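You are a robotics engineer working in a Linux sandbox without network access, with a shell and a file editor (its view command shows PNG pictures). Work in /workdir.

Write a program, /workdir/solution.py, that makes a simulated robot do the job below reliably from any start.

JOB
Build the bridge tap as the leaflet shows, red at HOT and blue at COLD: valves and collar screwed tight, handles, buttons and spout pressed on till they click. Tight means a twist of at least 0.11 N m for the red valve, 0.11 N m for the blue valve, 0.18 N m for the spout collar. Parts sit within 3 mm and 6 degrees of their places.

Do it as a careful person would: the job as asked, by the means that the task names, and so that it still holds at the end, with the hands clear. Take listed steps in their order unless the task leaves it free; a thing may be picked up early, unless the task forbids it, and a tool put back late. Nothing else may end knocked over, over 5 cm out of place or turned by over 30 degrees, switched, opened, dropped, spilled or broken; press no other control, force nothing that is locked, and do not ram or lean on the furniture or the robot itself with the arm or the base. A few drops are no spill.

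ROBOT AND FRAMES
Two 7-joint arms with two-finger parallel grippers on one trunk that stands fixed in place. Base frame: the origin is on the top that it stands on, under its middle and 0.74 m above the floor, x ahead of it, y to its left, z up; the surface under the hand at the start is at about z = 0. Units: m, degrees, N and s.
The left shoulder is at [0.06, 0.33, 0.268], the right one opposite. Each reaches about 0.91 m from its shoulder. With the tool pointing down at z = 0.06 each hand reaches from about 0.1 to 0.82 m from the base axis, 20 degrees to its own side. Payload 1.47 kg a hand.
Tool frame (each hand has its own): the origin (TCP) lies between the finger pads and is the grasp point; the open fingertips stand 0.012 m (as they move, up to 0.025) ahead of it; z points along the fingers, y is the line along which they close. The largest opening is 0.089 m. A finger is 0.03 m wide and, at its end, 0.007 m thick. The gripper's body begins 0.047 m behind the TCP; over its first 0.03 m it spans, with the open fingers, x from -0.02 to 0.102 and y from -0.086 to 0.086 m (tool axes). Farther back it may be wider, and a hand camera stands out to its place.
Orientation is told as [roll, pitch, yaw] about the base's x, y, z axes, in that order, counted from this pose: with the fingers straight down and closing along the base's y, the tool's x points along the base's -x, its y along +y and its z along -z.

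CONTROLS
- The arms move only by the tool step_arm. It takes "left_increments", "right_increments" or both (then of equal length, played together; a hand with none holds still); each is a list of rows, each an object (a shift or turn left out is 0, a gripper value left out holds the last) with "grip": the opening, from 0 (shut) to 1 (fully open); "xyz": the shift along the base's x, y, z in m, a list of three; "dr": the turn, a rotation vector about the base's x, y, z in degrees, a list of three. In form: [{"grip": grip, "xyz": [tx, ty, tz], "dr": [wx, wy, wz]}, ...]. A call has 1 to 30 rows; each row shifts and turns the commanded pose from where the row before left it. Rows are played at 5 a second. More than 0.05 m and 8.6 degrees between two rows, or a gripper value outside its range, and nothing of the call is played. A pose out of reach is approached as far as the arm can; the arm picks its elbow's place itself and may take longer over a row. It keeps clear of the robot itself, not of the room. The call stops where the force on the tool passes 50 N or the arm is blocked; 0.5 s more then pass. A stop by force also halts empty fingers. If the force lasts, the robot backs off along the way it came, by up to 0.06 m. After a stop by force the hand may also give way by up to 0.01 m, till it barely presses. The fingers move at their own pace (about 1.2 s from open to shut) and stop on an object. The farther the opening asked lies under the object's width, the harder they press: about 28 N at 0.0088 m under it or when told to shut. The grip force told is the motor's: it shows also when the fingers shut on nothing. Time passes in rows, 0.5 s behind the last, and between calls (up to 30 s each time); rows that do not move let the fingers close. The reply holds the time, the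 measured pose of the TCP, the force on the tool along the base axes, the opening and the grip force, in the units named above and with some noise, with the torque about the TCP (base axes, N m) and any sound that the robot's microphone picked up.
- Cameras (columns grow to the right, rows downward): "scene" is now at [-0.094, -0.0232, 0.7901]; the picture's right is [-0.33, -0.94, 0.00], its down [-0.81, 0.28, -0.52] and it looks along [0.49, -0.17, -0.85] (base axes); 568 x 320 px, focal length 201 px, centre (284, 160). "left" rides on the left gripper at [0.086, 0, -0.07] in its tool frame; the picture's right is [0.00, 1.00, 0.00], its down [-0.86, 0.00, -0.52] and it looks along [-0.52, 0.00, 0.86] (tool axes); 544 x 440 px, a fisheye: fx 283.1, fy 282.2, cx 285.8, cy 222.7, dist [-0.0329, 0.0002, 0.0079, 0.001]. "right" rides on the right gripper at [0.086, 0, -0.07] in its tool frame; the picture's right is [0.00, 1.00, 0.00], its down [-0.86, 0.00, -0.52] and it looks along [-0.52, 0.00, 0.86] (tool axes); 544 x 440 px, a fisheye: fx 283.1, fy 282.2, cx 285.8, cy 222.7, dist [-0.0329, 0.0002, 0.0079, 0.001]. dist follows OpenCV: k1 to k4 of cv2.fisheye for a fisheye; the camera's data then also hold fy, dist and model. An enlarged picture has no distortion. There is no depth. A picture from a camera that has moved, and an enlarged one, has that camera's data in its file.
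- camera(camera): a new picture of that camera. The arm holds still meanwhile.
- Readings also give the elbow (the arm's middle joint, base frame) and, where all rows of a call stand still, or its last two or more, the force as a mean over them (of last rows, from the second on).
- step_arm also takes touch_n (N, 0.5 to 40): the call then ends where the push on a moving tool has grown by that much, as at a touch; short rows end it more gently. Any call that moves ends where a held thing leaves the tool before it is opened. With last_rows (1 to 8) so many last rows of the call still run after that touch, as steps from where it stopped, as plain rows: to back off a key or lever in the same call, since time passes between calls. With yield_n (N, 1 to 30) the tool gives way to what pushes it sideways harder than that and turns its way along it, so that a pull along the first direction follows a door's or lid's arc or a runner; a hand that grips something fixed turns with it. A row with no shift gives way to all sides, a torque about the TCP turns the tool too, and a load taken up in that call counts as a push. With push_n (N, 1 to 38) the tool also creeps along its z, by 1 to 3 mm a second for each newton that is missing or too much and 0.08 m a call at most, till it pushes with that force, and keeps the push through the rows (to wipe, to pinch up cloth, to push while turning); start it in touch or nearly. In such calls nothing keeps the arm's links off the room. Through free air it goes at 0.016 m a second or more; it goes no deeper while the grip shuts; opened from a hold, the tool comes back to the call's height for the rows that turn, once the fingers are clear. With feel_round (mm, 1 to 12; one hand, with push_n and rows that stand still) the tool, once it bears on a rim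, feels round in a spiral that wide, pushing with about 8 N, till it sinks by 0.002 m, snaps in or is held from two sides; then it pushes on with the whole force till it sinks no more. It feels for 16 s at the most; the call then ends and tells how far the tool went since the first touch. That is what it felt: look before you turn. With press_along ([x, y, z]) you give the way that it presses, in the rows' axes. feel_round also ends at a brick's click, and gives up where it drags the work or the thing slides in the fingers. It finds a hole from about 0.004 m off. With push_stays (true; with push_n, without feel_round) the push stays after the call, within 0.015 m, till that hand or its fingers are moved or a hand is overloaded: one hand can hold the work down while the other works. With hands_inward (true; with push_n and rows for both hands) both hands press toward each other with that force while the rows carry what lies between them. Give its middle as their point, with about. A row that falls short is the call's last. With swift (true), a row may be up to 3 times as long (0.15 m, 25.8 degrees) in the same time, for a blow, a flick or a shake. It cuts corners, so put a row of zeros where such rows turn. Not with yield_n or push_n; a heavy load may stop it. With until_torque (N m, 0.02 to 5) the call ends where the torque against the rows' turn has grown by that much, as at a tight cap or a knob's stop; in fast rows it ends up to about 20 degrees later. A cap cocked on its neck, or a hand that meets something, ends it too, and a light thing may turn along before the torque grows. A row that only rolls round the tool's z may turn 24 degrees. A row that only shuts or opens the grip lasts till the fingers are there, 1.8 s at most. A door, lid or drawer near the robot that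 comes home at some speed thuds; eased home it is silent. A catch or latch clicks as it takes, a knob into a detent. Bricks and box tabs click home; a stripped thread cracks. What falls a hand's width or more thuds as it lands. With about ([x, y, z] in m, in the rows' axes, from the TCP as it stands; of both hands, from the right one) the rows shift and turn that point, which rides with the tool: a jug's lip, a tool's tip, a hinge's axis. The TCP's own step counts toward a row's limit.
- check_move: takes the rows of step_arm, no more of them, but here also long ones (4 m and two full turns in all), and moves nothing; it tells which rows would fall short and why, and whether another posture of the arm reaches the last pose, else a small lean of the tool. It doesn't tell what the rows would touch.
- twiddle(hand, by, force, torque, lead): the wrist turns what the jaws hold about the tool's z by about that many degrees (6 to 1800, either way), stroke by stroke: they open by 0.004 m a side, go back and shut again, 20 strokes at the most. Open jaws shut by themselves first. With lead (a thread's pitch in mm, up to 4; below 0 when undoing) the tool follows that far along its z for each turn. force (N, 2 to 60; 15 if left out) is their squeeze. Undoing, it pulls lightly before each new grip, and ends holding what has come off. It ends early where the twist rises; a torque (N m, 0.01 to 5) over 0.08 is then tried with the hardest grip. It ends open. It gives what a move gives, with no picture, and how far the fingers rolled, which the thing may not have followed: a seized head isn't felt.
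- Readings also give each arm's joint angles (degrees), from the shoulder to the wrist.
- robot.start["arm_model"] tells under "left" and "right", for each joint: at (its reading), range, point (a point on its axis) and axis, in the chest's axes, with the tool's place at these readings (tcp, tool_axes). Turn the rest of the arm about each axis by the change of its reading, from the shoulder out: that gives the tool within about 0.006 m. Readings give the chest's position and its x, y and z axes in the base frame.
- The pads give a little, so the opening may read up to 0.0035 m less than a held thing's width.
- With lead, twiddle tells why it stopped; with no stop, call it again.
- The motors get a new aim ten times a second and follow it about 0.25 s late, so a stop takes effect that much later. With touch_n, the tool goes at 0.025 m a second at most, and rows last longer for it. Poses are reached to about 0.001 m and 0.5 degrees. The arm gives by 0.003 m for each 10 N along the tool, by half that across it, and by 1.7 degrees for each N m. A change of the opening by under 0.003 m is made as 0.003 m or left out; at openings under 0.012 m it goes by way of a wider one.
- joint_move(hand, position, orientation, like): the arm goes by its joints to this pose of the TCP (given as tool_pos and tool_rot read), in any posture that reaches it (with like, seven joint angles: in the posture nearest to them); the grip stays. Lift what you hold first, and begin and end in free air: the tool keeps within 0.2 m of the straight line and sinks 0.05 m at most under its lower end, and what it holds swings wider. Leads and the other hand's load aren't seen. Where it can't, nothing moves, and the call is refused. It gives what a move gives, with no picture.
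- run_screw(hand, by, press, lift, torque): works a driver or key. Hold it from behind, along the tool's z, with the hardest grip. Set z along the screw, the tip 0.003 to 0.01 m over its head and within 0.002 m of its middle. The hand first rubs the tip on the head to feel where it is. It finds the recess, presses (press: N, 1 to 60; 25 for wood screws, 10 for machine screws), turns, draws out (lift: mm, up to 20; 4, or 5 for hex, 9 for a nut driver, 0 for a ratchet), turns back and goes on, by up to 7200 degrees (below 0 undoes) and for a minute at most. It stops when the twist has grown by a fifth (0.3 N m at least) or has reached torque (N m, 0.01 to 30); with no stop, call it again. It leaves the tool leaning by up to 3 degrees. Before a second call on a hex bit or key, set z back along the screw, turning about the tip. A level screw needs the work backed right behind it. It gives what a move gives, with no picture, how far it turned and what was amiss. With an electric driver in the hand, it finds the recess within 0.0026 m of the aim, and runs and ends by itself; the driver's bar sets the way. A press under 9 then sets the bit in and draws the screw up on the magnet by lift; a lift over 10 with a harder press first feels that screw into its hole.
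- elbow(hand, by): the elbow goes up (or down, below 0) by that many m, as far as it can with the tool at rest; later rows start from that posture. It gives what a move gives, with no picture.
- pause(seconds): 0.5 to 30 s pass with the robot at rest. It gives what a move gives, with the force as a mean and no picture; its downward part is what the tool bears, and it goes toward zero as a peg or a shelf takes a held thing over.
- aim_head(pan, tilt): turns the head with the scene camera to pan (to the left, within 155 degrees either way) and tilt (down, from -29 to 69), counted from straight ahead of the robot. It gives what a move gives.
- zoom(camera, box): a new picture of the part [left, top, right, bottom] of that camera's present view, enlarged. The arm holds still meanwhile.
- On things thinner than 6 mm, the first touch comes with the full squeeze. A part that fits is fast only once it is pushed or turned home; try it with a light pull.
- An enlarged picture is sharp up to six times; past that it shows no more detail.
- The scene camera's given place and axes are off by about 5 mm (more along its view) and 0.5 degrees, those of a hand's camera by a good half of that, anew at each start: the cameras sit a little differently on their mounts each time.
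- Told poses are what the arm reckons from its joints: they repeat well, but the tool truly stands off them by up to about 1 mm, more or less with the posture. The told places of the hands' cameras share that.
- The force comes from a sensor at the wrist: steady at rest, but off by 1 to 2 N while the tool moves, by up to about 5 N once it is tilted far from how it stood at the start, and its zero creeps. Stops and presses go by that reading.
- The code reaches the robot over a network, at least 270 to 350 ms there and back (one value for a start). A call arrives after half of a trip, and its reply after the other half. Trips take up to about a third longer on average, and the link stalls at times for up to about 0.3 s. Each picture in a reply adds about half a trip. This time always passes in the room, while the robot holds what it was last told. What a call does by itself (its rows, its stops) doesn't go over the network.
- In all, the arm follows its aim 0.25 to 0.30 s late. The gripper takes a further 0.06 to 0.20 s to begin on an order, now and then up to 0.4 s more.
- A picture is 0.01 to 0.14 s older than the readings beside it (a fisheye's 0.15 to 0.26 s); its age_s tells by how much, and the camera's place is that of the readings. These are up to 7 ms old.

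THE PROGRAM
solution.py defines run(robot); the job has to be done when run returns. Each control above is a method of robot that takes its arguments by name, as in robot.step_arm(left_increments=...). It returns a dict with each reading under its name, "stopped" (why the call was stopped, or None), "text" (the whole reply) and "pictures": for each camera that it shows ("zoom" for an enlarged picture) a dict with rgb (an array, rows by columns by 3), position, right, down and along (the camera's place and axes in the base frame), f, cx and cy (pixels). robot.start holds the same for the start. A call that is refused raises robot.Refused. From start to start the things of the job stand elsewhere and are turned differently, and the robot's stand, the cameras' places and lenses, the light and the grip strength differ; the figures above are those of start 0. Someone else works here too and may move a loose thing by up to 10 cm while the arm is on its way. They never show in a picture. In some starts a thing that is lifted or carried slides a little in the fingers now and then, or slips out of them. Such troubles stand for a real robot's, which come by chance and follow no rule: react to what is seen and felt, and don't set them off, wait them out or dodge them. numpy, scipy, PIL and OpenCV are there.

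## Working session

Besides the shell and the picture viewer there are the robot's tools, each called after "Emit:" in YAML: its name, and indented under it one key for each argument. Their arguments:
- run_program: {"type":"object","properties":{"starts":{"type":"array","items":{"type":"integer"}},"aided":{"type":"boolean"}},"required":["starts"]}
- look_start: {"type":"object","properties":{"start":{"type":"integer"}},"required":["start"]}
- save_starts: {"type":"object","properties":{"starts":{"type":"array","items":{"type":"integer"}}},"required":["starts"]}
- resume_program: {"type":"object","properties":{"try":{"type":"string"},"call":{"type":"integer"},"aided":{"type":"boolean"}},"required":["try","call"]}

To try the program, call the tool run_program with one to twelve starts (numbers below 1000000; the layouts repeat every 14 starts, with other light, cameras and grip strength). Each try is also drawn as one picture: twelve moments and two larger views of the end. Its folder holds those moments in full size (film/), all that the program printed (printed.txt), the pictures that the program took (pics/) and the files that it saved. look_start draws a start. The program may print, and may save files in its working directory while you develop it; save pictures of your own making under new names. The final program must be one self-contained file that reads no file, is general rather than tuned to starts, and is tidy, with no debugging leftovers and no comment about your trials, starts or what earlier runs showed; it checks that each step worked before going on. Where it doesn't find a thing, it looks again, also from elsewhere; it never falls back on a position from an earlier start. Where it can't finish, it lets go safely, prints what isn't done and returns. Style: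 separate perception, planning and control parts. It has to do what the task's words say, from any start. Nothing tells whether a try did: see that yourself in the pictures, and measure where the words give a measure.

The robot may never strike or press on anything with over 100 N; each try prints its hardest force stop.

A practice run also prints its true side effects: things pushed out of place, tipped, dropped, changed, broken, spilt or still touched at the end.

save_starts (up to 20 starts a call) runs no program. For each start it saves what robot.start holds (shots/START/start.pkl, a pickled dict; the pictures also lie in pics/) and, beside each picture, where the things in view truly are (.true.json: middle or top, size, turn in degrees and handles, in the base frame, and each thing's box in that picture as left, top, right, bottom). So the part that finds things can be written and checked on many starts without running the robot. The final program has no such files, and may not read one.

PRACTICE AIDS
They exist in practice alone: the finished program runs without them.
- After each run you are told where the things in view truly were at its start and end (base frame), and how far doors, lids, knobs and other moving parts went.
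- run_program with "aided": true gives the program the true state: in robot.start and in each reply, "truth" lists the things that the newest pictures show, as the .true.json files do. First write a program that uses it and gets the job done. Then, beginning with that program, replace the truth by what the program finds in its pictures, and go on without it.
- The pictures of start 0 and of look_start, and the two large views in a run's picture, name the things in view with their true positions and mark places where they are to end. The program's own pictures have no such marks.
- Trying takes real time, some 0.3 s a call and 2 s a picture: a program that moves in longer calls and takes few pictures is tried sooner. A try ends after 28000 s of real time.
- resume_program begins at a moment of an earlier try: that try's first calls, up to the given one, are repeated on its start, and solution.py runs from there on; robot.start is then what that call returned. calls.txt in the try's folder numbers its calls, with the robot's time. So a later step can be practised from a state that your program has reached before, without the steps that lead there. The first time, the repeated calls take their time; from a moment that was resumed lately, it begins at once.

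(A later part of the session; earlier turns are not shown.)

```bash
cd /workdir && cat src/a_head.py src/b_room.py
```

```text
"""Builds the bridge tap: valves, shrouds, handles, buttons, bush, collar, spout.

The file has five parts: geometry, perception, planning, control and the job.
Lengths are in metres unless a name says otherwise; poses are 4 x 4 matrices.
"""
import collections
import contextlib
import functools
import itertools
import warnings
from dataclasses import dataclass

import cv2
import numpy as np
from scipy.sparse.csgraph import dijkstra
from scipy.spatial import ConvexHull
from scipy.spatial.distance import cdist
from scipy.spatial.transform import Rotation

MM = 0.001
UP = np.array([0.0, 0.0, 1.0])
TOOL_DOWN = np.diag([-1.0, 1.0, -1.0])
HANDS = ("left", "right")
COLOURS = ("table", "copper", "wood", "brass", "red", "blue", "white", "paper", "dark")


class Trouble(Exception):
    """A step did not work; the text says why."""


class NoWay(Trouble):
    """No move was found that gets a hand to where it should go."""


class Refusal(Trouble):
    """The robot would not do a move."""


# ======================================================================
# GEOMETRY
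# ======================================================================

def unit(v):
    v = np.asarray(v, float)
    return v / np.maximum(np.linalg.norm(v, axis=-1, keepdims=True), 1e-12)


def pose(position=(0, 0, 0), axes=None):
    T = np.eye(4)
    T[:3, 3] = position
    if axes is not None:
        T[:3, :3] = axes
    return T


def spin(axis, degrees):
    """The rotation matrix of a turn about an axis."""
    return Rotation.from_rotvec(unit(axis) * np.radians(degrees)).as_matrix()


def turned(axis, degrees):
    return pose(axes=spin(axis, degrees))


def inverse(T):
    return pose(-T[:3, :3].T @ T[:3, 3], T[:3, :3].T)


def apply(T, points):
    """Points carried by one pose, or by each of many."""
    if T.ndim == 3:
        return points @ T[:, :3, :3].transpose(0, 2, 1) + T[:, None, :3, 3]
    return np.asarray(points, float) @ T[:3, :3].T + T[:3, 3]


def shifted(T, shift):
    return pose(T[:3, 3] + shift, T[:3, :3])


def raised(T, height):
    return shifted(T, UP * height)


def nudged(T, step):
    """T shifted by step[:3] and turned about its own origin by the rotation vector step[3:]; or by many steps."""
    moved = np.tile(T, step.shape[:-1] + (1, 1))
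    moved[..., :3, :3] = Rotation.from_rotvec(step[..., 3:]).as_matrix() @ T[:3, :3]
    moved[..., :3, 3] += step[..., :3]
    return moved


def difference(goal, T):
    """The step with which nudged takes T to goal."""
    turn = Rotation.from_matrix(goal[:3, :3] @ T[:3, :3].T).as_rotvec()
    return np.r_[goal[:3, 3] - T[:3, 3], turn]


def axes_from(z, x):
    """Right-handed axes with this z and with x as near to the given one as can be."""
    z = unit(z)
    y = unit(np.cross(z, x))
    return np.column_stack([np.cross(y, z), y, z])


def level(degrees):
    """The level direction with this compass angle."""
    return np.array([np.cos(np.radians(degrees)), np.sin(np.radians(degrees)), 0.0])


def heading(v):
    return np.degrees(np.arctan2(v[1], v[0]))


def angle(a, b):
    return np.degrees(np.arccos(np.clip(unit(a) @ unit(b), -1, 1)))


def wrap(degrees, period=360.0):
    return (degrees + period / 2) % period - period / 2


def apart(a, b):
    """The level distance between two points."""
    return float(np.hypot(a[0] - b[0], a[1] - b[1]))


class Lathe:
    """A body turned about z. Profiles are (radius, height) pairs in mm, from the foot up.

    A smooth one runs on into its neighbours and has no rims.
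    """

    def __init__(self, outer, bore=None, sides=48, place=None, colour="copper", smooth=False):
        self.outer = np.array(outer, float) * MM
        solid = [(0, outer[0][1]), (0, outer[-1][1])]
        self.bore = np.array(bore or solid, float) * MM
        self.sides, self.colour, self.smooth = sides, colour, smooth
        self.place = np.eye(4) if place is None else place

    def rings(self, profile):
        a = np.arange(self.sides) * 2 * np.pi / self.sides
        return np.array([np.c_[r * np.cos(a), r * np.sin(a), np.full(self.sides, z)] for r, z in profile])

    def edges(self):
        """Both ends of each edge and the normals of the two faces that meet there."""
        profile = np.vstack([self.outer, self.bore[::-1]])
        rings = self.rings(profile)
        above, beside = np.roll(rings, -1, 0), np.roll(rings, -1, 1)
        faces = unit(np.cross(np.roll(above, -1, 1) - rings, above - beside))
        round_ = profile[:, 0] > 0
        steep = (np.abs(np.roll(profile[:, 1], -1) - profile[:, 1]) > 1e-5) & round_
        hoops = [a[round_ & (not self.smooth)].reshape(-1, 3) for a in (rings, beside, faces, np.roll(faces, 1, 0))]
        seams = [a[steep].reshape(-1, 3) for a in (rings, above, faces, np.roll(faces, 1, 1))]
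        return [np.vstack(pair) for pair in zip(hoops, seams)]

    def holds(self, p, skin):
        r = np.hypot(p[..., 0], p[..., 1])
        z = p[..., 2]
        inner = np.interp(z, self.bore[:, 1], self.bore[:, 0])
        return ((z > self.outer[0, 1] + skin) & (z < self.outer[-1, 1] - skin)
                & (r < np.interp(z, self.outer[:, 1], self.outer[:, 0]) - skin)
                & ((r > inner + skin) | (inner == 0)))

    def hides(self, points, eye):
        """Which points this piece hides from an eye; all in the piece's own frame."""
        low, high = self.outer[[0, -1], 1]
        rays, towards = unit(eye - points), UP * (low + high) / 2 - points
        nearest = (towards * rays).sum(1)
        inside = self.outer[:, 0].max() ** 2 + (high - low) ** 2 / 4 - (towards ** 2).sum(1) + nearest ** 2
        half = np.sqrt(np.maximum(inside, 0))
        first, last = np.maximum(nearest - half, 0.0005), np.minimum(nearest + half, np.linalg.norm(eye - points, axis=1))
        met = last > first
        depth = first[met, None] + (last - first)[met, None] * np.linspace(0, 1, 28) ** 1.5
        met[met] = self.holds(points[met, None] + rays[met, None] * depth[..., None], 0.0003).any(1)
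        return met

    def lumps(self):
        """Point sets whose convex hulls make up the body."""
        rings = self.rings(self.outer)[:, ::max(1, self.sides // 24)]
        return [rings[i:i + 2].reshape(-1, 3) for i in range(len(rings) - 1)]

    def block(self):
        """The pose, half sizes and corner radius of a rounded box around the body."""
        low, high = self.outer[[0, -1], 1]
        return self.place @ pose(UP * (low + high) / 2), (0, 0, (high - low) / 2), self.outer[:, 0].max()


class Prism:
    """A convex outline (anticlockwise, mm) drawn out along z between two heights."""

    def __init__(self, outline, low, high, place=None, colour="wood"):
        self.outline = np.array(outline, float) * MM
        self.low, self.high = min(low, high) * MM, max(low, high) * MM
        side = unit(np.roll(self.outline, -1, 0) - self.outline)
        self.normals = np.c_[side[:, 1], -side[:, 0], np.zeros(len(side))]
        self.faces = np.vstack([self.normals, UP, -UP])
        self.bounds = np.r_[(self.outline * self.normals[:, :2]).sum(1), self.high, -self.low]
        self.place = np.eye(4) if place is None else place
        self.colour = colour

    def ring(self, z):
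        return np.c_[self.outline, np.full(len(self.outline), z)]

    def edges(self):
        foot, top, up = self.ring(self.low), self.ring(self.high), np.tile(UP, (len(self.outline), 1))
        return [np.vstack(column) for column in zip(
            (foot, np.roll(foot, -1, 0), self.normals, -up), (top, np.roll(top, -1, 0), self.normals, up),
            (foot, top, self.normals, np.roll(self.normals, 1, 0)))]

    def holds(self, p, skin):
        return (p @ self.faces.T < self.bounds - skin).all(-1)

    def hides(self, points, eye):
        rate = (eye - points) @ self.faces.T + 1e-12
        share = (self.bounds - 0.0003 - points @ self.faces.T) / rate
        return np.where(rate < 0, share, 0).max(1, initial=0) < np.where(rate > 0, share, 1).min(1, initial=1)

    def lumps(self):
        return [np.vstack([self.ring(self.low), self.ring(self.high)])]

    def block(self):
        low, high = np.r_[self.outline.min(0), self.low], np.r_[self.outline.max(0), self.high]
        return self.place @ pose((low + high) / 2), (high - low) / 2, 0.0


def rectangle(x0, x1, y0, y1, corner=0.0):
    """The outline of a rectangle, with rounded corners if a radius is given."""
    centres = ((x1 - corner, y1 - corner), (x0 + corner, y1 - corner),
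               (x0 + corner, y0 + corner), (x1 - corner, y0 + corner))
    return [(x, y) + corner * level(90 * k + a)[:2]
            for k, (x, y) in enumerate(centres) for a in ((0, 30, 60, 90) if corner else (0,))]


class Shape:
    """A rigid thing made of pieces, with sample points along all of its edges."""

    def __init__(self, pieces, spacing=0.0015):
        self.pieces = pieces
        rows = []
        for piece in pieces:
            start, end, left, right = piece.edges()
            count = np.maximum(1, (np.linalg.norm(end - start, axis=1) / spacing + 0.13).astype(int))
            edge = np.repeat(np.arange(len(count)), count)
            along = np.concatenate([(np.arange(n) + 0.5) / n for n in count])[:, None]
            axes = piece.place[:3, :3].T
            rows.append((apply(piece.place, start[edge] * (1 - along) + end[edge] * along),
                         unit(end - start)[edge] @ axes, left[edge] @ axes, right[edge] @ axes))
        self.points, self.tangents, self.left, self.right = (np.concatenate(column) for column in zip(*rows))
        self.sharp = (self.left * self.right).sum(1) < np.cos(np.radians(38))
        self.lumps = [(apply(p.place, lump), p.colour) for p in pieces for lump in p.lumps()]
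        self.colours = sorted({piece.colour for piece in pieces})
        self.blocks = [piece.block() for piece in pieces]
        self.cloud = np.vstack([lump for lump, _ in self.lumps])
        self.middle = (self.cloud.min(0) + self.cloud.max(0)) / 2
        self.radius = np.linalg.norm(self.cloud - self.middle, axis=1).max()

    def skin(self):
        """Points spread over the surface, their normals and colours, and the area that each stands for."""
        hulls = [(ConvexHull(lump, qhull_options="QJ"), colour) for lump, colour in self.lumps]
        corners = np.vstack([hull.points[hull.simplices] for hull, _ in hulls])
        normals = np.vstack([hull.equations[:, :3] for hull, _ in hulls])
        colours = np.concatenate([np.full(len(hull.simplices), COLOURS.index(c)) for hull, c in hulls])
        areas = np.linalg.norm(np.cross(corners[:, 1] - corners[:, 0], corners[:, 2] - corners[:, 0]), axis=1) / 2
        face = np.searchsorted(np.cumsum(areas), (np.arange(8000) + 0.5) / 8000 * areas.sum())
        points = np.einsum("nk,nki->ni", np.random.default_rng(0).dirichlet((1, 1, 1), len(face)), corners[face])
        true = np.flatnonzero(self.holds(points - 0.0005 * normals[face], 0)
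                              & ~self.holds(points + 0.0005 * normals[face], 0))
        kept = true[np.linspace(0, len(true) - 1, 840).astype(int)]
        return points[kept], normals[face[kept]], colours[face[kept]], areas.sum() * len(true) / 8000 / len(kept)

    def holds(self, points, skin):
        """Which points are inside by more than skin."""
        return np.any([piece.holds(apply(inverse(piece.place), points), skin) for piece in self.pieces], axis=0)

    def hides(self, points, eye):
        """Which points this shape hides from an eye; all in the shape's own frame."""
        hidden = np.zeros(len(points), bool)
        near = np.linalg.norm(np.cross(self.middle - points, unit(eye - points)), axis=1) < self.radius
        for piece in self.pieces if near.any() else ():
            into, rest = inverse(piece.place), near & ~hidden
            hidden[rest] = piece.hides(apply(into, points[rest]), apply(into, eye))
        return hidden


class Obstacles:
    """Rounded boxes to keep clear of."""

    def __init__(self, blocks):
        places, halves, corners = (np.array(column) for column in zip(*blocks))
        self.centres, self.axes, self.halves, self.corners = places[:, :3, 3], places[:, :3, :3], halves, corners
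        self.radii = np.linalg.norm(halves, axis=1) + corners

    def clearance(self, spheres, far=0.04):
        """How far each sphere is from the nearest box; far at the most."""
        flat = spheres.reshape(-1, 4)
        low, high = (flat[:, :3] - flat[:, 3:]).min(0, initial=9), (flat[:, :3] + flat[:, 3:]).max(0, initial=-9)
        near = np.flatnonzero(np.linalg.norm(np.clip(self.centres, low, high) - self.centres, axis=1) < self.radii + far)
        i, k = np.nonzero(cdist(flat[:, :3], self.centres[near]) < flat[:, 3:] + self.radii[near] + far)
        k = near[k]
        q = np.abs(np.einsum("ni,nij->nj", flat[i, :3] - self.centres[k], self.axes[k])) - self.halves[k]
        side = np.hypot(*np.maximum(q[:, :2], 0).T) + np.minimum(q[:, :2].max(1), 0) - self.corners[k]
        gap = np.hypot(np.maximum(side, 0), np.maximum(q[:, 2], 0)) + np.minimum(np.maximum(side, q[:, 2]), 0)
        least = np.full(len(flat), far)
        np.minimum.at(least, i, gap - flat[i, 3])
        return least.reshape(spheres.shape[:-1])


class Table:
    """The table top: x runs towards the wall behind it."""

    def __init__(self, place, depth, width):
        self.place, self.half = place, np.array([depth, width]) / 2

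    def inside(self, points):
        """How far points are within the table's edges."""
        return (self.half - np.abs(apply(inverse(self.place), points)[..., :2])).min(-1)

    def cells(self, spacing):
        """Points spread evenly over the top."""
        x, y = (np.arange(spacing - half, half - spacing / 2, spacing) for half in self.half)
        return apply(self.place, np.stack(np.meshgrid(x, y, [0.0]), -1).reshape(-1, 3))

    def blocks(self):
        """The top itself, the wall behind it and whatever stands at its ends."""
        x, y = self.half
        return [(self.place @ pose(centre), half, 0.0) for centre, half in (
            ((0, 0, -0.5), (2, 2, 0.5)), ((x + 0.48, 0, 1), (0.5, 2, 1)),
            ((0, y + 0.55, 0), (2, 0.5, 0.2)), ((0, -y - 0.55, 0), (2, 0.5, 0.2)))]


def blocks_of(things):
    return [(thing.place @ place, half, corner) for thing in things for place, half, corner in thing.kind.shape.blocks]
```

```bash
cd /workdir && cat src/c_vision.py src/d_table.py
```

```text
# ======================================================================
# PERCEPTION
# ======================================================================

# Each colour as a stretch between two pairs of colour ratios, counted from the table's, and its width.
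HUES = {"table": ((0, 0), (0.1, 0.07), 0.08), "copper": ((0.12, -0.015), (0.72, 0.215), 0.09),
        "wood": ((0.22, 0.11), (0.42, 0.2), 0.065), "brass": ((0.15, 0.13), (0.4, 0.36), 0.12),
        "red": ((0.75, 0), (1.7, 0.13), 0.17), "blue": ((-0.15, -0.24), (-0.8, -0.52), 0.17),
        "white": ((0.02, -0.08), (0.16, 0), 0.08), "paper": ((0.1, -0.04), (0.24, 0.06), 0.075)}


class View:
    """A picture without distortion, with its camera's pose (x right, y down, z along).

    body holds spheres that covered the robot when it was taken, screens the shapes and poses
    of the fingers in front of the camera, and ground the tone that the table has for this camera.
    """

    def __init__(self, picture, camera, body=np.zeros((0, 4)), screens=(), ground=None):
        self.rgb, self.camera, self.body, self.screens = picture["rgb"], camera, body, tuple(screens)
        self.f, self.centre = picture["f"], np.array([picture["cx"], picture["cy"]]) - 0.5
        self.size, self.ground, self.slopes = np.array(self.rgb.shape[1::-1]), ground, {}
        self.mast = [(MAST, np.eye(4))] if len(body) else []

    @property
    def eye(self):
        return self.camera[:3, 3]

    def tones(self):
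        """Brightness and two colour ratios, on a log scale so that shade matters little."""
        log = cv2.GaussianBlur(np.log(self.rgb.astype(np.float32) + 24), (0, 0), 0.8)
        r, g, b = np.moveaxis(log, 2, 0)
        return np.dstack([(r + g + b) / 3 * 0.6, (r - g) * 1.3, (g - b) * 0.7]).astype(np.float32)

    def likeness(self):
        """For each pixel and each of the colours, how much it looks like it: 0 to 1."""
        light, ratios = self.tones[..., 0] - self.ground[0], self.tones[..., 1:] - self.ground[1:]
        maps = {"dark": np.clip(-(light + 0.45) / 0.15, 0, 1)}
        for colour, (start, end, width) in HUES.items():
            off, run = ratios - np.float32(start), np.float32(end) - np.float32(start)
            off -= np.clip(off @ run / (run @ run), 0, 1)[..., None] * run
            maps[colour] = 1 / (1 + ((off[..., 0] ** 2 + off[..., 1] ** 2) / width ** 2) ** 2)
        around = cv2.medianBlur(np.uint8(np.clip(light * 100 + 128, 0, 255)), 2 * min(int(0.035 * self.f / self.eye[2]), 120) + 1)
        bright = np.clip((light - (around.astype(np.float32) - 128) / 100 - 0.03) / 0.07, 0, 1)
        maps["table"] = np.maximum(maps["table"] * (1 - 0.8 * bright), 0.5 * maps["dark"])
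        for metal in ("copper", "brass"):
            maps[metal] = np.maximum(maps[metal], 0.9 * bright * maps["white"])
        maps["paper"] = np.maximum(maps["paper"], 0.6 * (1 - maps["table"]))
        maps["white"] = np.maximum(maps["white"] * (0.6 + 0.4 * bright) * (1 - maps["dark"]), 0.9 * maps["table"])
        return np.dstack([maps[colour].astype(np.float16) for colour in COLOURS])

    def slope(self, blur):
        """The change of the tones along columns and rows over a distance of so many pixels."""
        blur = float(max(1, round(blur)))
        if blur not in self.slopes:
            soft = cv2.GaussianBlur(self.tones, (0, 0), blur)
            self.slopes[blur] = np.stack([np.float16(a * 2.5 * blur) for a in np.gradient(soft, axis=(1, 0))], 2)
        return self.slopes[blur]

    def blind(self):
        """Where the robot's arms and its mast are in the picture."""
        rays = self.rays(np.stack(np.meshgrid(*(np.arange(1.5, n, 4) for n in self.size)), -1))
        mask = np.uint8([blocked(self.eye, self.eye + 3 * row, self.body + (0, 0, 0, 0.003)) for row in rays])
        mask = cv2.resize(mask, tuple(self.size), interpolation=cv2.INTER_NEAREST)
        return silhouette(self, MAST, np.eye(4), mask) > 0

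    def sees(self, pixels):
        """Which pixels are in the picture and not on the robot."""
        return self.shows(pixels) & ~self.read(self.blind, pixels)

    def commonest_tone(self, pixels):
        tones = self.read(self.tones, pixels[::1 + len(pixels) // 1000])
        alike = cdist(tones * (0.1, 1, 1), tones * (0.1, 1, 1)) < 0.05
        return np.median(tones[alike[alike.sum(1).argmax()]], axis=0)

    def project(self, points):
        p = (np.asarray(points) - self.eye) @ self.camera[:3, :3]
        return self.centre + self.f * p[..., :2] / np.maximum(p[..., 2:], 0.005)

    def rays(self, pixels):
        xy = (np.asarray(pixels, float) - self.centre) / self.f
        return unit(np.concatenate([xy, np.ones_like(xy[..., :1])], -1) @ self.camera[:3, :3].T)

    def on_level(self, pixels, z):
        """Where these pixels lie if they are at this height."""
        rays = self.rays(pixels)
        return self.eye + rays * (z - self.eye[2]) / np.minimum(rays[..., 2:], -1e-3)

    def shows(self, pixels):
        column, row = pixels[..., 0], pixels[..., 1]
        return (column > 2) & (row > 2) & (column < self.size[0] - 3) & (row < self.size[1] - 3)

    def scale(self, point):
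        """Pixels for each metre at this point."""
        return self.f / max((point - self.eye) @ self.camera[:3, 2], 0.02)

    def read(self, image, pixels):
        """The values of an image at the nearest pixels."""
        whole = np.clip(pixels + 0.5, 0, self.size - 1).astype(int)
        values = image[whole[..., 1], whole[..., 0]]
        return np.float32(values) if image.dtype == np.float16 else values

    def sample(self, image, pixels):
        """The values of an image between pixels."""
        pixels = pixels.astype(np.float32)
        return cv2.remap(image, pixels[..., 0], pixels[..., 1], cv2.INTER_LINEAR,
                         borderMode=cv2.BORDER_REPLICATE)


def blocked(eye, points, spheres):
    """Which points one of the spheres hides from an eye."""
    spheres = spheres[np.linalg.norm(spheres[:, :3] - eye, axis=1) > spheres[:, 3] + 0.012]
    towards, radii, sight = np.float32(spheres[:, :3] - eye), np.float32(spheres[:, 3]), np.float32(points - eye)
    along = np.float32(unit(sight)) @ towards.T
    nearest = np.clip(along, 0, np.linalg.norm(sight, axis=-1, keepdims=True))
    return ((towards ** 2).sum(1) + nearest * (nearest - 2 * along) < radii ** 2).any(-1)


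def stitched(views):
    """One view made of several that were taken from one place, with their exposures evened out."""
    first = views[0]
    corners = np.vstack([first.project(view.eye + view.rays([(3, 3), view.size - 4])) for view in views])
    low = np.sort(corners, 0)[len(corners) // 4 - 1]
    size = tuple((np.sort(corners, 0)[-len(corners) // 4] - low).astype(int))
    whole, filled = np.zeros(size[::-1] + (3,), np.float32), np.zeros(size[::-1], bool)
    for view in views:
        ratio = first.f / view.f
        warp = np.c_[np.eye(2) * ratio, first.centre - low - ratio * view.centre]
        part = cv2.warpAffine(view.rgb.astype(np.float32) + 1, warp, size, borderValue=(np.nan,) * 3)
        here = np.isfinite(part).all(2)
        if (here & filled).any():
            part *= np.median(whole[here & filled] / part[here & filled], axis=0)
        whole[here & ~filled] = part[here & ~filled]
        filled |= here
    cx, cy = first.centre - low + 0.5
    return View({"rgb": whole, "f": first.f, "cx": cx, "cy": cy}, first.camera, first.body, first.screens, first.ground)


def silhouette(view, shape, T, canvas=None, colour=None):
    """Marks the pixels that a shape covers, or its pieces of one colour."""
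    canvas = np.zeros(view.rgb.shape[:2], np.uint8) if canvas is None else canvas
    for lump in (apply(T, lump) for lump, its in shape.lumps if colour in (None, its)):
        depth = (lump - view.eye) @ view.camera[:3, 2] - 0.01
        ahead = depth > 0
        if not ahead.any() or np.linalg.norm(lump.mean(0) - view.eye) < np.ptp(lump, axis=0).min() / 2:
            continue
        share = (depth[ahead, None] / (depth[ahead, None] - depth[~ahead]))[..., None]
        cuts = lump[ahead, None] * (1 - share) + lump[~ahead] * share
        corners = view.project(np.vstack([lump[ahead], cuts.reshape(-1, 3)]))
        cv2.fillConvexPoly(canvas, cv2.convexHull((corners * 8).astype(np.int32)), 1, shift=3)
    return canvas


def unhidden(view, points, screens):
    """Which points the view shows, with neither the robot nor one of these shapes before them."""
    index = np.flatnonzero(view.shows(view.project(points)))
    index = index[~blocked(view.eye, points[index], view.body)]
    for shape, place in (*screens, *view.screens, *view.mast):
        into = inverse(place)
        index = index[~shape.hides(apply(into, points[index]), apply(into, view.eye))]
    return index


class Trace:
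    """The edges that a shape at a pose makes in a view, kept in a frame that can then be moved."""

    def __init__(self, view, shape, T, screens=(), frame=None, most=300):
        sight = apply(inverse(T), view.eye) - shape.points
        left, right = (shape.left * sight).sum(1) > 0, (shape.right * sight).sum(1) > 0
        index = np.flatnonzero((left != right) | (shape.sharp & left))
        index = index[view.shows(view.project(apply(T, shape.points[index])))]
        index = index[::1 + len(index) // (2 * most)]
        index = index[unhidden(view, apply(T, shape.points[index]), ((shape, T), *screens))]
        local = np.eye(4) if frame is None else inverse(frame) @ T
        self.view, self.scale = view, view.scale(apply(T, shape.middle))
        self.points, self.tangents = apply(local, shape.points[index]), shape.tangents[index] @ local[:3, :3].T

    def __len__(self):
        return len(self.points)

    def keep(self, chosen):
        self.points, self.tangents = self.points[chosen], self.tangents[chosen]
        return self

    def pixels(self, T):
        return self.view.project(apply(T, self.points))

    def drawn(self, T):
        """The pixels of the edges and their normals there, for one pose of the frame or for many."""
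        pixels = self.pixels(T)
        along = unit(self.view.project(apply(T, self.points + self.tangents * 1e-4)) - pixels)
        return pixels, along[..., ::-1] * (-1, 1)

    def support(self, T, blur):
        """How well the picture's edges, blurred by a length, bear out each point: 0 to 1."""
        pixels, normals = self.drawn(T)
        slope = self.view.read(self.view.slope(blur * self.scale), pixels)
        across = (slope[..., 0, :] * normals[..., :1] + slope[..., 1, :] * normals[..., 1:]) ** 2
        along = (slope[..., 0, :] * normals[..., 1:] - slope[..., 1, :] * normals[..., :1]) ** 2
        return across.sum(-1) / (across.sum(-1) + 4 * along.sum(-1) + 0.01)

    def nearest_edges(self, T, reach):
        """For each point the offset (pixels) of the likeliest edge within reach, and its weight."""
        pixels, normals = self.drawn(T)
        offsets = np.arange(-np.ceil(reach) - 2, np.ceil(reach) + 3)
        line, along = pixels[:, None] + normals[:, None] * offsets[:, None], normals[:, None, ::-1] * (1, -1)
        tones = sum(self.view.sample(self.view.tones, line + along * s) for s in (-1.2, 0, 1.2)) / 3
        strength = np.linalg.norm(tones[:, 2:] - tones[:, :-2], axis=2)
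        before, middle, after = strength[:, :-2], strength[:, 1:-1], strength[:, 2:]
        merit = np.where((middle >= before) & (middle > after), middle / (middle + 0.06), 0)
        best = (merit * np.exp(-0.7 * (offsets[2:-2] / reach) ** 2)).argmax(1)
        a, b, c, merit = (values[np.arange(len(best)), best] for values in (before, middle, after, merit))
        fraction = np.clip(0.5 * (a - c) / np.minimum(a - 2 * b + c, -1e-9), -0.5, 0.5)
        return offsets[2:-2][best] + fraction, np.where(b > 0.018, merit, 0)


def best_supported(traces, poses, blur, penalties=0.0):
    """The one of many poses at which the traces lie best on edges."""
    batches = np.array_split(np.asarray(poses), 1 + len(poses) // 500)
    sums = [sum(trace.support(batch, blur).sum(1) for trace in traces) for batch in batches]
    return poses[(np.concatenate(sums) - penalties).argmax()]


def fit(traces, place, count, reaches):
    """Moves the traces' frame till they lie on edges; gives its pose and the share of points that do.

    place turns count numbers into a pose; each number is expected to stay within about 1.
    """
    traces, numbers, share = [trace for trace in traces if len(trace)], np.zeros(count), 0.0
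    for reach in reaches if traces else ():
        T, rows = place(numbers), []
        moved = [place(numbers + step) for step in np.eye(count) * 0.01]
        for trace in traces:
            span = max(2.0, reach * trace.scale)
            pixels, normals = trace.drawn(T)
            slopes = ((trace.pixels(np.array(moved)) - pixels) * normals).sum(2).T / 0.01
            rows.append((*trace.nearest_edges(T, span), slopes, np.full(len(trace), span / 3)))
        offsets, merits, J, spread = (np.concatenate(column) for column in zip(*rows))
        step = np.zeros(count)
        for _ in range(6):
            weights = merits / (1 + ((offsets - J @ step) / spread) ** 2) ** 2 / (4 * spread) ** 2
            step = np.linalg.solve(J.T * weights @ J + np.eye(count), J.T * weights @ offsets - numbers)
        numbers = numbers + step
        share = float(np.mean((np.abs(offsets - J @ step) < 1.5 * spread) & (merits > 0.3)))
    return place(numbers), share


def freed(T, shifts=(), turns=(), about=(0, 0, 0)):
    """A place function for fit: T may shift along vectors and turn by rotation vectors (degrees) about a point."""
    steps = np.array([np.r_[v, 0, 0, 0] for v in shifts] + [np.r_[0, 0, 0, np.radians(v)] for v in turns])
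    pivot = pose(about)
    return (lambda numbers: nudged(T @ pivot, numbers @ steps) @ inverse(pivot)), len(steps)


def finger_trace(picture, mount, gap):
    """The outline of the fingertips against what is behind them, in the tool frame."""
    view, shape = View(picture, mount), fingers_shape(gap)
    trace = Trace(view, shape, np.eye(4), most=600)
    pixels, normals = trace.drawn(np.eye(4))
    covered = view.read(silhouette(view, shape, np.eye(4)), pixels[:, None] + normals[:, None] * [[-2.5], [2.5]])
    return trace.keep((covered[:, 0] != covered[:, 1]) & (trace.points[:, 2] > fingertip(gap) - 0.024))


def true_mount(mount, shots):
    """Where a camera truly sits on its hand, from pictures of the fingers and their openings."""
    traces, axes = [finger_trace(picture, mount, gap) for picture, gap in shots], mount[:3, :3].T
    shifts = np.array(list(itertools.product(range(-8, 9), range(-8, 9), range(-18, 19, 2)))) * MM @ axes
    T = best_supported(traces, np.array([pose(shift) for shift in shifts]), 0.0006)
    T, share = fit(traces, *freed(T, axes * 0.004, axes * 0.25, mount[:3, 3]), (0.003, 0.002, 0.001, 0.0006, 0.0004))
    return inverse(T) @ mount, share
def longest_gain(values):
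    """The first and last index of the run of values with the greatest sum."""
    sums = np.r_[0, np.cumsum(values)]
    last = int((sums - np.minimum.accumulate(sums)).argmax())
    return int(sums[:last + 1].argmin()), max(last - 1, 0)


def find_table(view, feet):
    """The table top: the rectangle that has the colour seen around the robot's mast, and that its feet stand on."""
    axis = np.arange(-1.5, 1.5, 0.01)
    grid = np.stack(np.meshgrid(axis, axis, [0.0], indexing="ij"), -1)[:, :, 0]
    near = view.project(grid[np.hypot(grid[..., 0] - 0.15, grid[..., 1]) < 0.3])
    tone = view.commonest_tone(near[view.sees(near)])
    alike = np.linalg.norm((view.tones - tone) * (0.1, 1, 1), axis=2) < 0.085
    evidence = np.where(view.blind, 0, np.where(alike, 1, -0.7)).astype(np.float32)

    def best_at(yaw):
        pixels = view.project(grid @ spin(UP, yaw).T)
        cells = view.sample(evidence, pixels) * view.shows(pixels) - 0.02
        y0, y1 = 120, 180
        for _ in range(3):
            x0, x1 = longest_gain(cells[:, y0:y1 + 1].sum(1))
            y0, y1 = longest_gain(cells[x0:x1 + 1].sum(0))
        return cells[x0:x1 + 1, y0:y1 + 1].sum(), yaw, axis[[x0, y0]], axis[[x1, y1]]

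    yaw = max((best_at(yaw) for yaw in range(-45, 45, 3)), key=lambda found: found[0])[1]
    _, yaw, low, high = max((best_at(yaw + d / 2) for d in range(-5, 6)), key=lambda found: found[0])
    if (high - low).min() < 0.3:
        raise Trouble("the table was not found")
    feet = (feet @ spin(UP, yaw))[:, :2]
    low, high = np.minimum(low, feet.min(0) - 0.1), np.maximum(high, feet.max(0) + 0.1)
    centre, (depth, width) = spin(UP, yaw) @ np.r_[(low + high) / 2, 0], high - low + 0.01
    if depth > width:
        yaw, depth, width = yaw + 90, width, depth
    return Table(pose(centre, spin(UP, yaw if level(yaw) @ centre > 0 else yaw + 180)), depth, width)
```

```bash
cd /workdir && cat src/d_zfind.py src/g_look.py
```

```text
def grown(mask, pixels):
    return cv2.dilate(mask, np.ones((2 * int(pixels + 0.5) + 1,) * 2, np.uint8)) > 0


class Evidence:
    """What a view shows of each colour that neither the table nor the things known so far account for."""

    def __init__(self, view, table, things=()):
        self.view, self.things, self.explained = view, [], view.likeness[..., 0].copy()
        top = Shape([Prism(rectangle(*np.outer(table.half - 0.015, (-1, 1)).ravel() / MM), -1, 0)], 1)
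        self.open = ~view.blind & (silhouette(view, top, table.place) > 0)
        self.open[[0, -1]] = self.open[:, [0, -1]] = False
        for shape, place in view.screens:
            self.open &= ~grown(silhouette(view, shape, place), 0.001 * view.scale(place[:3, 3]))
        self.gains = view.likeness - self.explained[..., None]
        self.gains[~self.open] = 0
        for thing in things:
            self.add(thing)

    def add(self, thing):
        """Accounts for a thing. Others may stand before its wooden parts, or be hidden behind it."""
        view, shape = self.view, thing.kind.shape
        for colour in shape.colours:
            mask = silhouette(view, shape, thing.place, colour=colour)
            at = np.nonzero(grown(mask, (0.0015 + 0.015 * shape.radius) * view.scale(thing.middle)) & self.open)
            likeness = view.likeness[at]
            own = np.sqrt(likeness[:, COLOURS.index(colour)]) if colour == "wood" else 1
            self.explained[at] = np.maximum(self.explained[at], own)
            self.gains[at] = np.maximum(likeness - self.explained[at][:, None], 0)
        self.things.append(thing)

    def gain(self, points, colours, shifts=np.zeros(3)):
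        """How much better these colours would explain the picture at these points, moved by each of the shifts."""
        view = self.view
        lens = view.camera[:3, :3] @ np.array([[view.f, 0, 0], [0, view.f, 0], [*(view.centre + 0.5), 1]])
        a, b = np.float32((points - view.eye) @ lens), np.float32(shifts @ lens)[..., None, :]
        depth = np.maximum(a[..., 2] + b[..., 2], 0.005)
        column, row = (np.clip((a[..., k] + b[..., k]) / depth, 0, view.size[k] - 1).astype(np.int32) for k in (0, 1))
        return np.float32(self.gains.ravel()[(row * view.size[0] + column) * len(COLOURS) + colours])

    def near(self, points, kind):
        """Which points appear close to unexplained pixels of a kind's main colour."""
        view, colour = self.view, np.bincount(kind.shape.skin[2]).argmax()
        step = 1 + int(0.0015 * view.f / view.eye[2])
        blur = 1 + int(kind.shape.radius * view.f / view.eye[2] / step)
        news = cv2.blur(np.maximum(np.float32(self.gains[::step, ::step, colour]), 0), (blur, blur))
        pixels = view.project(points)
        return view.shows(pixels) & (view.read(news, np.minimum(pixels / step, np.array(news.shape[::-1]) - 1)) > 0.08)


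def floor_under(points, kind, upright, things):
    """The height at which a thing of a kind would rest at each of these points."""
    floor = np.zeros(len(points))
    for thing in things:
        top = thing.kind.shape.pieces[0]
        if top.colour == "wood" and kind.holds:
            over = top.holds(apply(inverse(thing.place), points * (1, 1, 0) + UP * top.high / 2), 0)
            floor[over] = thing.kind.hole[2] if upright and kind.bed is thing.kind else top.high
    return floor


def settled(shape, T, floor):
    """A pose moved up or down till the shape rests at a height."""
    return raised(T, floor - (shape.cloud @ T[2, :3]).min() - T[2, 3])


def shown(view, shape, T, stride):
    """The surface samples of a shape that face a view, their colours, and the areas that they present to it."""
    points, normals, colours, area = shape.skin
    points, eye = points[::stride], apply(inverse(T), view.eye)
    nearness = np.linalg.norm(eye - shape.middle) / np.linalg.norm(eye - points, axis=1)
    areas = (unit(eye - points) * normals[::stride]).sum(1) * nearness ** 2 * area * stride
    index = np.flatnonzero(areas > 0)
    index = index[~shape.hides(points[index], eye)]
    return points[index], colours[::stride][index], areas[index]


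def spacing_of(kind):
    """How closely the table is searched for a kind of thing."""
    return float(np.clip(kind.shape.radius / 12, 0.004, 0.02))


def sharpened(evidences, thing):
    """A thing slid and turned a little, to where it explains most."""
    shape, T = thing.kind.shape, thing.place
    pivot, swings = pose(shape.middle), (0, -1, 1, -2, 2) if abs(T[2, 2]) < 0.7 or thing.kind.period else (0,)
    steps = np.array(list(itertools.product(range(-2, 3), range(-2, 3), [0], [0], [0], swings)), float)
    steps[:, 5] *= 1.5 / shape.radius
    for size in (0.7, 0.35, 0.18):
        poses, gains = nudged(T @ pivot, steps * size * spacing_of(thing.kind)) @ inverse(pivot), 0
        for evidence in evidences:
            points, colours, areas = shown(evidence.view, shape, T, 1)
            gains = gains + evidence.gain(apply(poses, points), colours) @ areas
        T = poses[gains.argmax()]
    return Thing(thing.kind, T)


def holes_for(kind, things):
    """The places where a thing of a kind can stand in one of these things."""
    holes = [apply(thing.place @ turned(UP, turn), thing.kind.hole)
             for thing in things if thing.kind is kind.bed for turn in (0, 180)]
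    return np.reshape(holes, (-1, 3))


def rest_poses(kind, tilt, roll, pitch):
    """The poses, about a pitch apart round the vertical, in which a thing rests so on the table at the origin."""
    rest = spin((0, 1, 0), tilt) @ spin(UP, roll)
    rest = settled(kind.shape, pose(-rest @ kind.shape.middle * (tilt != 0), rest), 0)
    period = 360 if tilt % 180 else kind.period
    return [turned(UP, yaw) @ rest for yaw in np.linspace(0, period, max(1, round(period / pitch)), endpoint=False)]


def sightings(evidences, kind, rests, table, bases):
    """Rough poses at which a thing of a kind would explain much, each with the area that it would."""
    points, normals, colours, area = kind.shape.skin
    spacing, found = spacing_of(kind), []
    grid = table.cells(spacing)
    for tilt, roll in rests:
        poses = rest_poses(kind, tilt, roll, np.degrees(1.3 * spacing / kind.shape.radius) + 5)
        rest, cells = poses[0], grid + UP * floor_under(grid, kind, False, bases)[:, None]
        if kind.bed and tilt == 0:
            cells = np.vstack([holes_for(kind, bases), cells[:0 if kind is SPOUT else None]])
        middles = cells + UP * apply(rest, kind.shape.middle)[2]
        cells = cells[np.any([evidence.near(middles, kind) for evidence in evidences], axis=0)]
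        some = np.flatnonzero(normals @ rest[2, :3] > -0.4)[::9]
        gains, whole = np.zeros((2, len(poses), len(cells)))
        for evidence in evidences:
            sight = np.float32(unit(evidence.view.eye - cells) * area * 9)
            for k, T in enumerate(poses):
                facing = np.maximum(sight @ np.float32(T[:3, :3] @ normals[some].T), 0)
                gains[k] += (evidence.gain(apply(T, points[some]), colours[some], cells) * facing).sum(1)
                whole[k] = np.maximum(whole[k], facing.sum(1))
        gains[gains < (0.1 if usual(Thing(kind, rest)) else 0.3) * whole] = 0
        for _ in range(8):
            if gains.max(initial=0) > 0:
                k, cell = np.unravel_index(gains.argmax(), gains.shape)
                found.append((gains[k, cell], Thing(kind, shifted(poses[k], cells[cell]))))
                gains[:, np.linalg.norm(cells - cells[cell], axis=1) < min(0.6 * kind.shape.radius, 0.05)] = 0
    return sorted(found, key=lambda sighting: -sighting[0])


def resting(thing, T, floor):
    """The place function for a thing that rests at a height and may slide, turn and rock."""
    kind, axis = thing.kind, T[:3, 2]
    lying = abs(axis[2]) < 0.7
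    turns = [UP * np.degrees(0.003 / kind.shape.radius)] if lying or kind.period else []
    if lying and kind is not SPOUT:
        turns += [unit(np.cross(UP, axis)) * 4] + [axis * 15] * (kind.period > 0)
    elif kind.bed and not lying:
        turns += [(1.5, 0, 0), (0, 1.5, 0)]
    place, count = freed(T, np.eye(3)[:2] * 0.003, turns, kind.shape.middle)
    return (lambda numbers: settled(kind.shape, place(numbers), floor)), count


def refined(views, thing, others, slacks=()):
    """A thing moved from a rough pose to where its edges are in the views, after a search as wide as each slack."""
    shape, T, screens = thing.kind.shape, thing.place, [other.screen for other in others]
    floor = floor_under(T[None, :3, 3], thing.kind, T[2, 2] > 0.7, others)[0]
    for slack in slacks:
        offsets = np.linspace(-slack, slack, 11)
        steps = np.array(list(itertools.product(offsets, offsets, [0], [0], [0], offsets / shape.radius)))
        T = best_supported([Trace(view, shape, T, screens, most=100) for view in views], nudged(T, steps), slack / 8)
    for reaches in ((0.004, 0.003, 0.002), (0.002, 0.0012, 0.0008)):
        traces = [Trace(view, shape, T, screens, most=150) for view in views]
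        T = fit(traces, *resting(thing, T, floor), reaches)[0]
    return Thing(thing.kind, T)


def propped(thing, others):
    """Whether a thing can stay as it is: the spout stands only in a hole of its block."""
    misses = np.linalg.norm(holes_for(thing.kind, others) - thing.place[:3, 3], axis=1)
    return thing.kind is not SPOUT or thing.place[2, 2] < 0.7 or misses.min(initial=1) < 0.01


@dataclass
class Rating:
    """How a view bears out a thing.

    seen is the share of it in sight, colour and edges tell how well these agree, clear is the share
    of its surroundings that is accounted for, and news the share of it that nothing else explains.
    """
    seen: float = 0.0
    colour: float = 0.0
    edges: float = 0.0
    clear: float = 0.0
    news: float = 0.0
    area: float = 0.0

    @property
    def fair(self):
        return self.seen > 0.4 and self.edges > 0.38 and (self.colour > 0.5 or self.colour > 0.35 and self.edges > 0.55)

    @property
    def good(self):
        return self.fair and self.news > 0.12

    @property
    def sure(self):
        return self.good and self.seen > 0.85 and self.clear > 0.75 and self.edges > 0.45

    @property
    def merit(self):
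        return self.news * self.area * self.edges ** 2 * self.clear


def rate(evidence, thing):
    view, screens = evidence.view, [other.screen for other in evidence.things]
    points, colours, areas = shown(view, *thing.screen, 3)
    index, trace = unhidden(view, apply(thing.place, points), screens), Trace(view, *thing.screen, screens, most=150)
    if len(index) == 0 or len(trace) < 10 or not propped(thing, evidence.things):
        return Rating()
    points, colours, weights = apply(thing.place, points[index]), colours[index], areas[index]
    likeness = view.read(view.likeness, view.project(points))[np.arange(len(index)), colours]
    rim, normals = trace.drawn(thing.place)
    halo = np.vstack([rim + normals * side * 0.003 * trace.scale for side in (-1, 1)])
    mask = silhouette(view, *thing.screen)
    inside = [view.read(mask, halo + off * 0.002 * trace.scale) for off in np.vstack([np.eye(2), -np.eye(2)])]
    halo = halo[~np.any(inside, axis=0) & view.read(evidence.open, halo)]
    return Rating(weights.sum() / areas.sum(), weights @ likeness / weights.sum(),
                  trace.support(thing.place, 0.0006).mean(),
                  np.mean(view.read(evidence.explained, halo) > 0.25) if len(halo) else 1.0,
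                  weights @ evidence.gain(points, colours) / weights.sum(), weights.sum())


def usual(thing):
    """Whether a thing rests as it was set out, and not as it may after a fall."""
    return thing.place[2, 2] > 0.7 or not thing.kind.falls


def winners(evidence, guesses):
    """Lets rough guesses compete for the unexplained pixels; gives those that hold."""
    queue, won = [(0.8 * gain, thing, None) for gain, thing in guesses], []
    while queue:
        _, thing, rivals = queue.pop(max(range(len(queue)), key=lambda k: queue[k][0]))
        if rivals is None:
            points, colours, areas = shown(evidence.view, *thing.screen, 7)
            if evidence.gain(apply(thing.place, points), colours) @ areas <= 0.1 * areas.sum():
                continue
            roughs = [sharpened([evidence], thing)] + ([thing] if thing.trust > 0 else [])
            thing = max((refined([evidence.view], rough, evidence.things) for rough in roughs),
                        key=lambda option: rate(evidence, option).merit)
        rating = rate(evidence, thing)
        if rating.good and rivals == len(won):
            thing.trust = rating.sure + rating.seen * rating.edges * rating.clear
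            evidence.add(thing)
            won.append(thing)
        elif rating.good:
            queue.append((rating.merit * (1 if usual(thing) else 0.7), thing, len(won)))
    return won


def slid(evidence, thing, slack):
    """A thing slid level, by up to a slack, to where it explains most in a view; and the area that it explains."""
    offsets = np.linspace(-slack, slack, 17)
    shifts = np.array(list(itertools.product(offsets, offsets, [0])))
    points, colours, areas = shown(evidence.view, *thing.screen, 3)
    gains = evidence.gain(apply(thing.place, points), colours, shifts) @ areas
    return Thing(thing.kind, shifted(thing.place, shifts[gains.argmax()])), gains.max()


def snapped(evidence, thing):
    """A thing slid level and turned a little about the vertical, till it lies on the edges in a view."""
    shape, T, screens = thing.kind.shape, thing.place, [other.screen for other in evidence.things]
    steps = np.array(list(itertools.product(range(-7, 8), range(-7, 8), [0], [0], [0], np.arange(-2, 3) / shape.radius)))
    trace, pivot = Trace(evidence.view, shape, T, screens, most=100), pose(shape.middle)
    T = best_supported([trace], nudged(T @ pivot, steps * MM) @ inverse(pivot), 0.0007,
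                       0.01 * len(trace) * np.linalg.norm(steps[:, :2], axis=1))
    for reaches in ((0.002, 0.0012), (0.0012, 0.0008, 0.0005)):
        place = freed(T, np.eye(3)[:2] * 0.002, [UP * np.degrees(0.0008 / shape.radius)], shape.middle)
        T = fit([Trace(evidence.view, shape, T, screens)], *place, reaches)[0]
    return Thing(thing.kind, T)


def likely_poses(evidences, guess):
    """The ways in which a thing may rest near where it is thought to; each as a list of how each view has it."""
    kind, near = guess.kind, guess.middle
    if kind is SPOUT and usual(guess):
        yield [refined([evidence.view], guess, evidence.things, (0.004,)) for evidence in evidences]
    foot = near * (1, 1, 0) + UP * floor_under(near[None], kind, False, evidences[0].things)
    for tilt, roll in kind.rests + kind.falls:
        things = [Thing(kind, shifted(T, foot - apply(T, kind.shape.middle) * (1, 1, 0)))
                  for T in rest_poses(kind, tilt, roll, 10)]
        found = [[slid(evidence, thing, 0.01 + kind.shape.radius / 8) for evidence in evidences] for thing in things]
        gains = np.array([sum(gain for _, gain in row) for row in found])
        peaks = np.flatnonzero((gains >= np.roll(gains, 1)) & (gains >= np.roll(gains, -1)))
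        for k in peaks[np.argsort(-gains[peaks])][:3]:
            yield [snapped(evidence, thing) for evidence, (thing, _) in zip(evidences, found[k])]


def examined(evidences, thing):
    """A thing that may have fallen, as it rests by views from several sides; or None if they do not bear it out."""
    options = [(things, [rate(*pair) for pair in zip(evidences, things)])
               for things in likely_poses(evidences, thing)]
    things, ratings = max(options, key=lambda option: sum(rating.merit for rating in option[1]))
    good = [(evidence.view.eye, one) for evidence, one, rating in zip(evidences, things, ratings) if rating.fair]
    if not good:
        return None
    middle = np.mean([one.middle for _, one in good], axis=0)
    across = np.array([np.eye(3) - np.outer(*[unit(one.middle - eye)] * 2) for eye, one in good])
    crossing = np.linalg.solve(across.sum(0) + 0.01 * np.eye(3),
                               sum(A @ (one.middle - middle) for A, (_, one) in zip(across, good)))
    best = things[np.argmax([rating.merit for rating in ratings])]
    return Thing(thing.kind, shifted(best.place, middle + crossing * (abs(crossing[2]) > 0.004) - best.middle), 1.5)


def strays(evidence, kind, table):
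    """A fallen thing of a kind, found by its edges where its colour is left unexplained; as a list of one or none."""
    tried = []
    for _, guess in sightings([evidence], kind, kind.rests + kind.falls, table, evidence.things):
        if len(tried) < 4 and all(apart(guess.middle, point) > 0.01 for point in tried):
            tried.append(guess.middle)
            thing = examined([evidence], guess)
            if thing and rate(evidence, thing).good:
                thing.trust = 0.7
                evidence.add(thing)
                return [thing]
    return []


def labelled(views, tap):
    """The tap's pose with its labels on the -x side, and the sign of y at HOT; 0 if they cannot be read."""
    spots = np.array(list(itertools.product(np.linspace(-7, 7, 6), np.linspace(-18, 18, 12), [0]))) * MM
    readings = []
    for T, hot in itertools.product((tap.place, tap.place @ turned(UP, 180)), (1, -1)):
        score = 0.0
        for view, (side, colour) in itertools.product(views, ((hot, "red"), (-hot, "blue"))):
            points = apply(T, spots + LABEL * (1, side, 1))
            pixels = view.project(points[unhidden(view, points, [tap.screen])])
            score += view.read(view.likeness, pixels)[:, COLOURS.index(colour)].sum() / len(spots)
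        readings.append((score, T, hot))
    second, best = sorted(readings, key=lambda reading: reading[0])[-2:]
    return best[1], best[2] * (best[0] > 0.25 + 2 * second[0])


LOOKING_GAP = 0.016
MOUNT = pose((0.086, 0, -0.07), axes_from((-0.5172, 0, 0.8559), (0, 1, 0)))


def in_sight(camera, spheres, obstacles, cells):
    """Which points just above the table a hand's camera would see from a pose."""
    eye, local = camera[:3, 3], apply(inverse(camera), cells)
    seen = (np.abs(local[:, :2]).max(1) < 0.85 * local[:, 2]) & ~blocked(eye, cells, spheres + (0, 0, 0, 0.008))
    share = np.array([0.02, 0.04, 0.06, 0.08, 0.1, 0.15, 0.21])[:, None, None] / eye[2]
    along = np.pad(cells[seen] * (1 - share) + eye * share, ((0, 0), (0, 0), (0, 1)), constant_values=0.006)
    seen[seen] = (obstacles.clearance(along, 0.001) > 0).all(0)
    return seen


def best_lookout(space, now, screens, eyes, cells, interest):
    """The posture, with the camera at one of the eyes, that shows most of interest: its gain, itself, the cells seen."""
    best = (0.0, None, None)
    eyes = eyes[np.linalg.norm(eyes - space.arm.shoulder, axis=1) < 0.75]
    if len(eyes) == 0:
        return best
    cameras = np.array([pose(eye, axes_from(-UP, level(turn))) for eye in eyes for turn in range(0, 360, 45)])
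    tools = cameras @ inverse(MOUNT)
    free = (space.hand_clearance(tools) > 0.01) & space.within_reach(tools)
    cameras, tools = cameras[free], tools[free]
    gains = np.array([interest @ in_sight(camera, np.vstack([gripper, space.other]), screens, cells)
                      for camera, gripper in zip(cameras, carried(space.hand[space.bulky[len(space.arm.link):]], tools))])
    for batch in np.array_split(np.argsort(-gains), 1 + len(gains) // 24):
        if len(batch) == 0 or gains[batch[0]] * 0.85 <= best[0]:
            break
        for camera, posture, cost in zip(cameras[batch], *space.postures(tools[batch, None], now)):
            if np.isfinite(cost):
                seen = in_sight(camera, np.vstack([space.arm.spheres(posture, space.gap), space.other]), screens, cells)
                best = max(best, (interest @ seen / (1 + 0.1 * cost), posture, seen), key=lambda found: found[0])
    return best


def plan_berth(space, now, table, cells, weights):
    """A posture in which an arm waits, as little as can be in the way of work at these points of the table."""
    postures = space.arm.poised(np.arange(-165, 170, 5))[:2].reshape(-1, 7)
    turns = np.linspace(space.arm.poised([space.arm.bearing(now)])[0], postures * np.eye(7)[0] + POISED[0], 12)
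    room = np.minimum(space.clearance(turns.reshape(-1, 7)).reshape(12, -1).min(0), space.clearance(postures) - 0.015)
    spheres = place_cover(space.arm.frames(postures), space.arm.cover, space.arm.link)[:, space.arm.link >= 3]
    nearness = [np.exp(-cdist(cells[:, :2], arm[:, :2]).min(1) / 0.12) @ weights / weights.sum() for arm in spheres]
    outside = np.maximum(-0.15 - table.inside(space.arm.tool(postures)[:, :3, 3]), 0)
    return postures[(nearness + 0.2 * outside + 0.0002 * np.abs(postures[:, 0]) + (room < 0.005)).argmin()]
```

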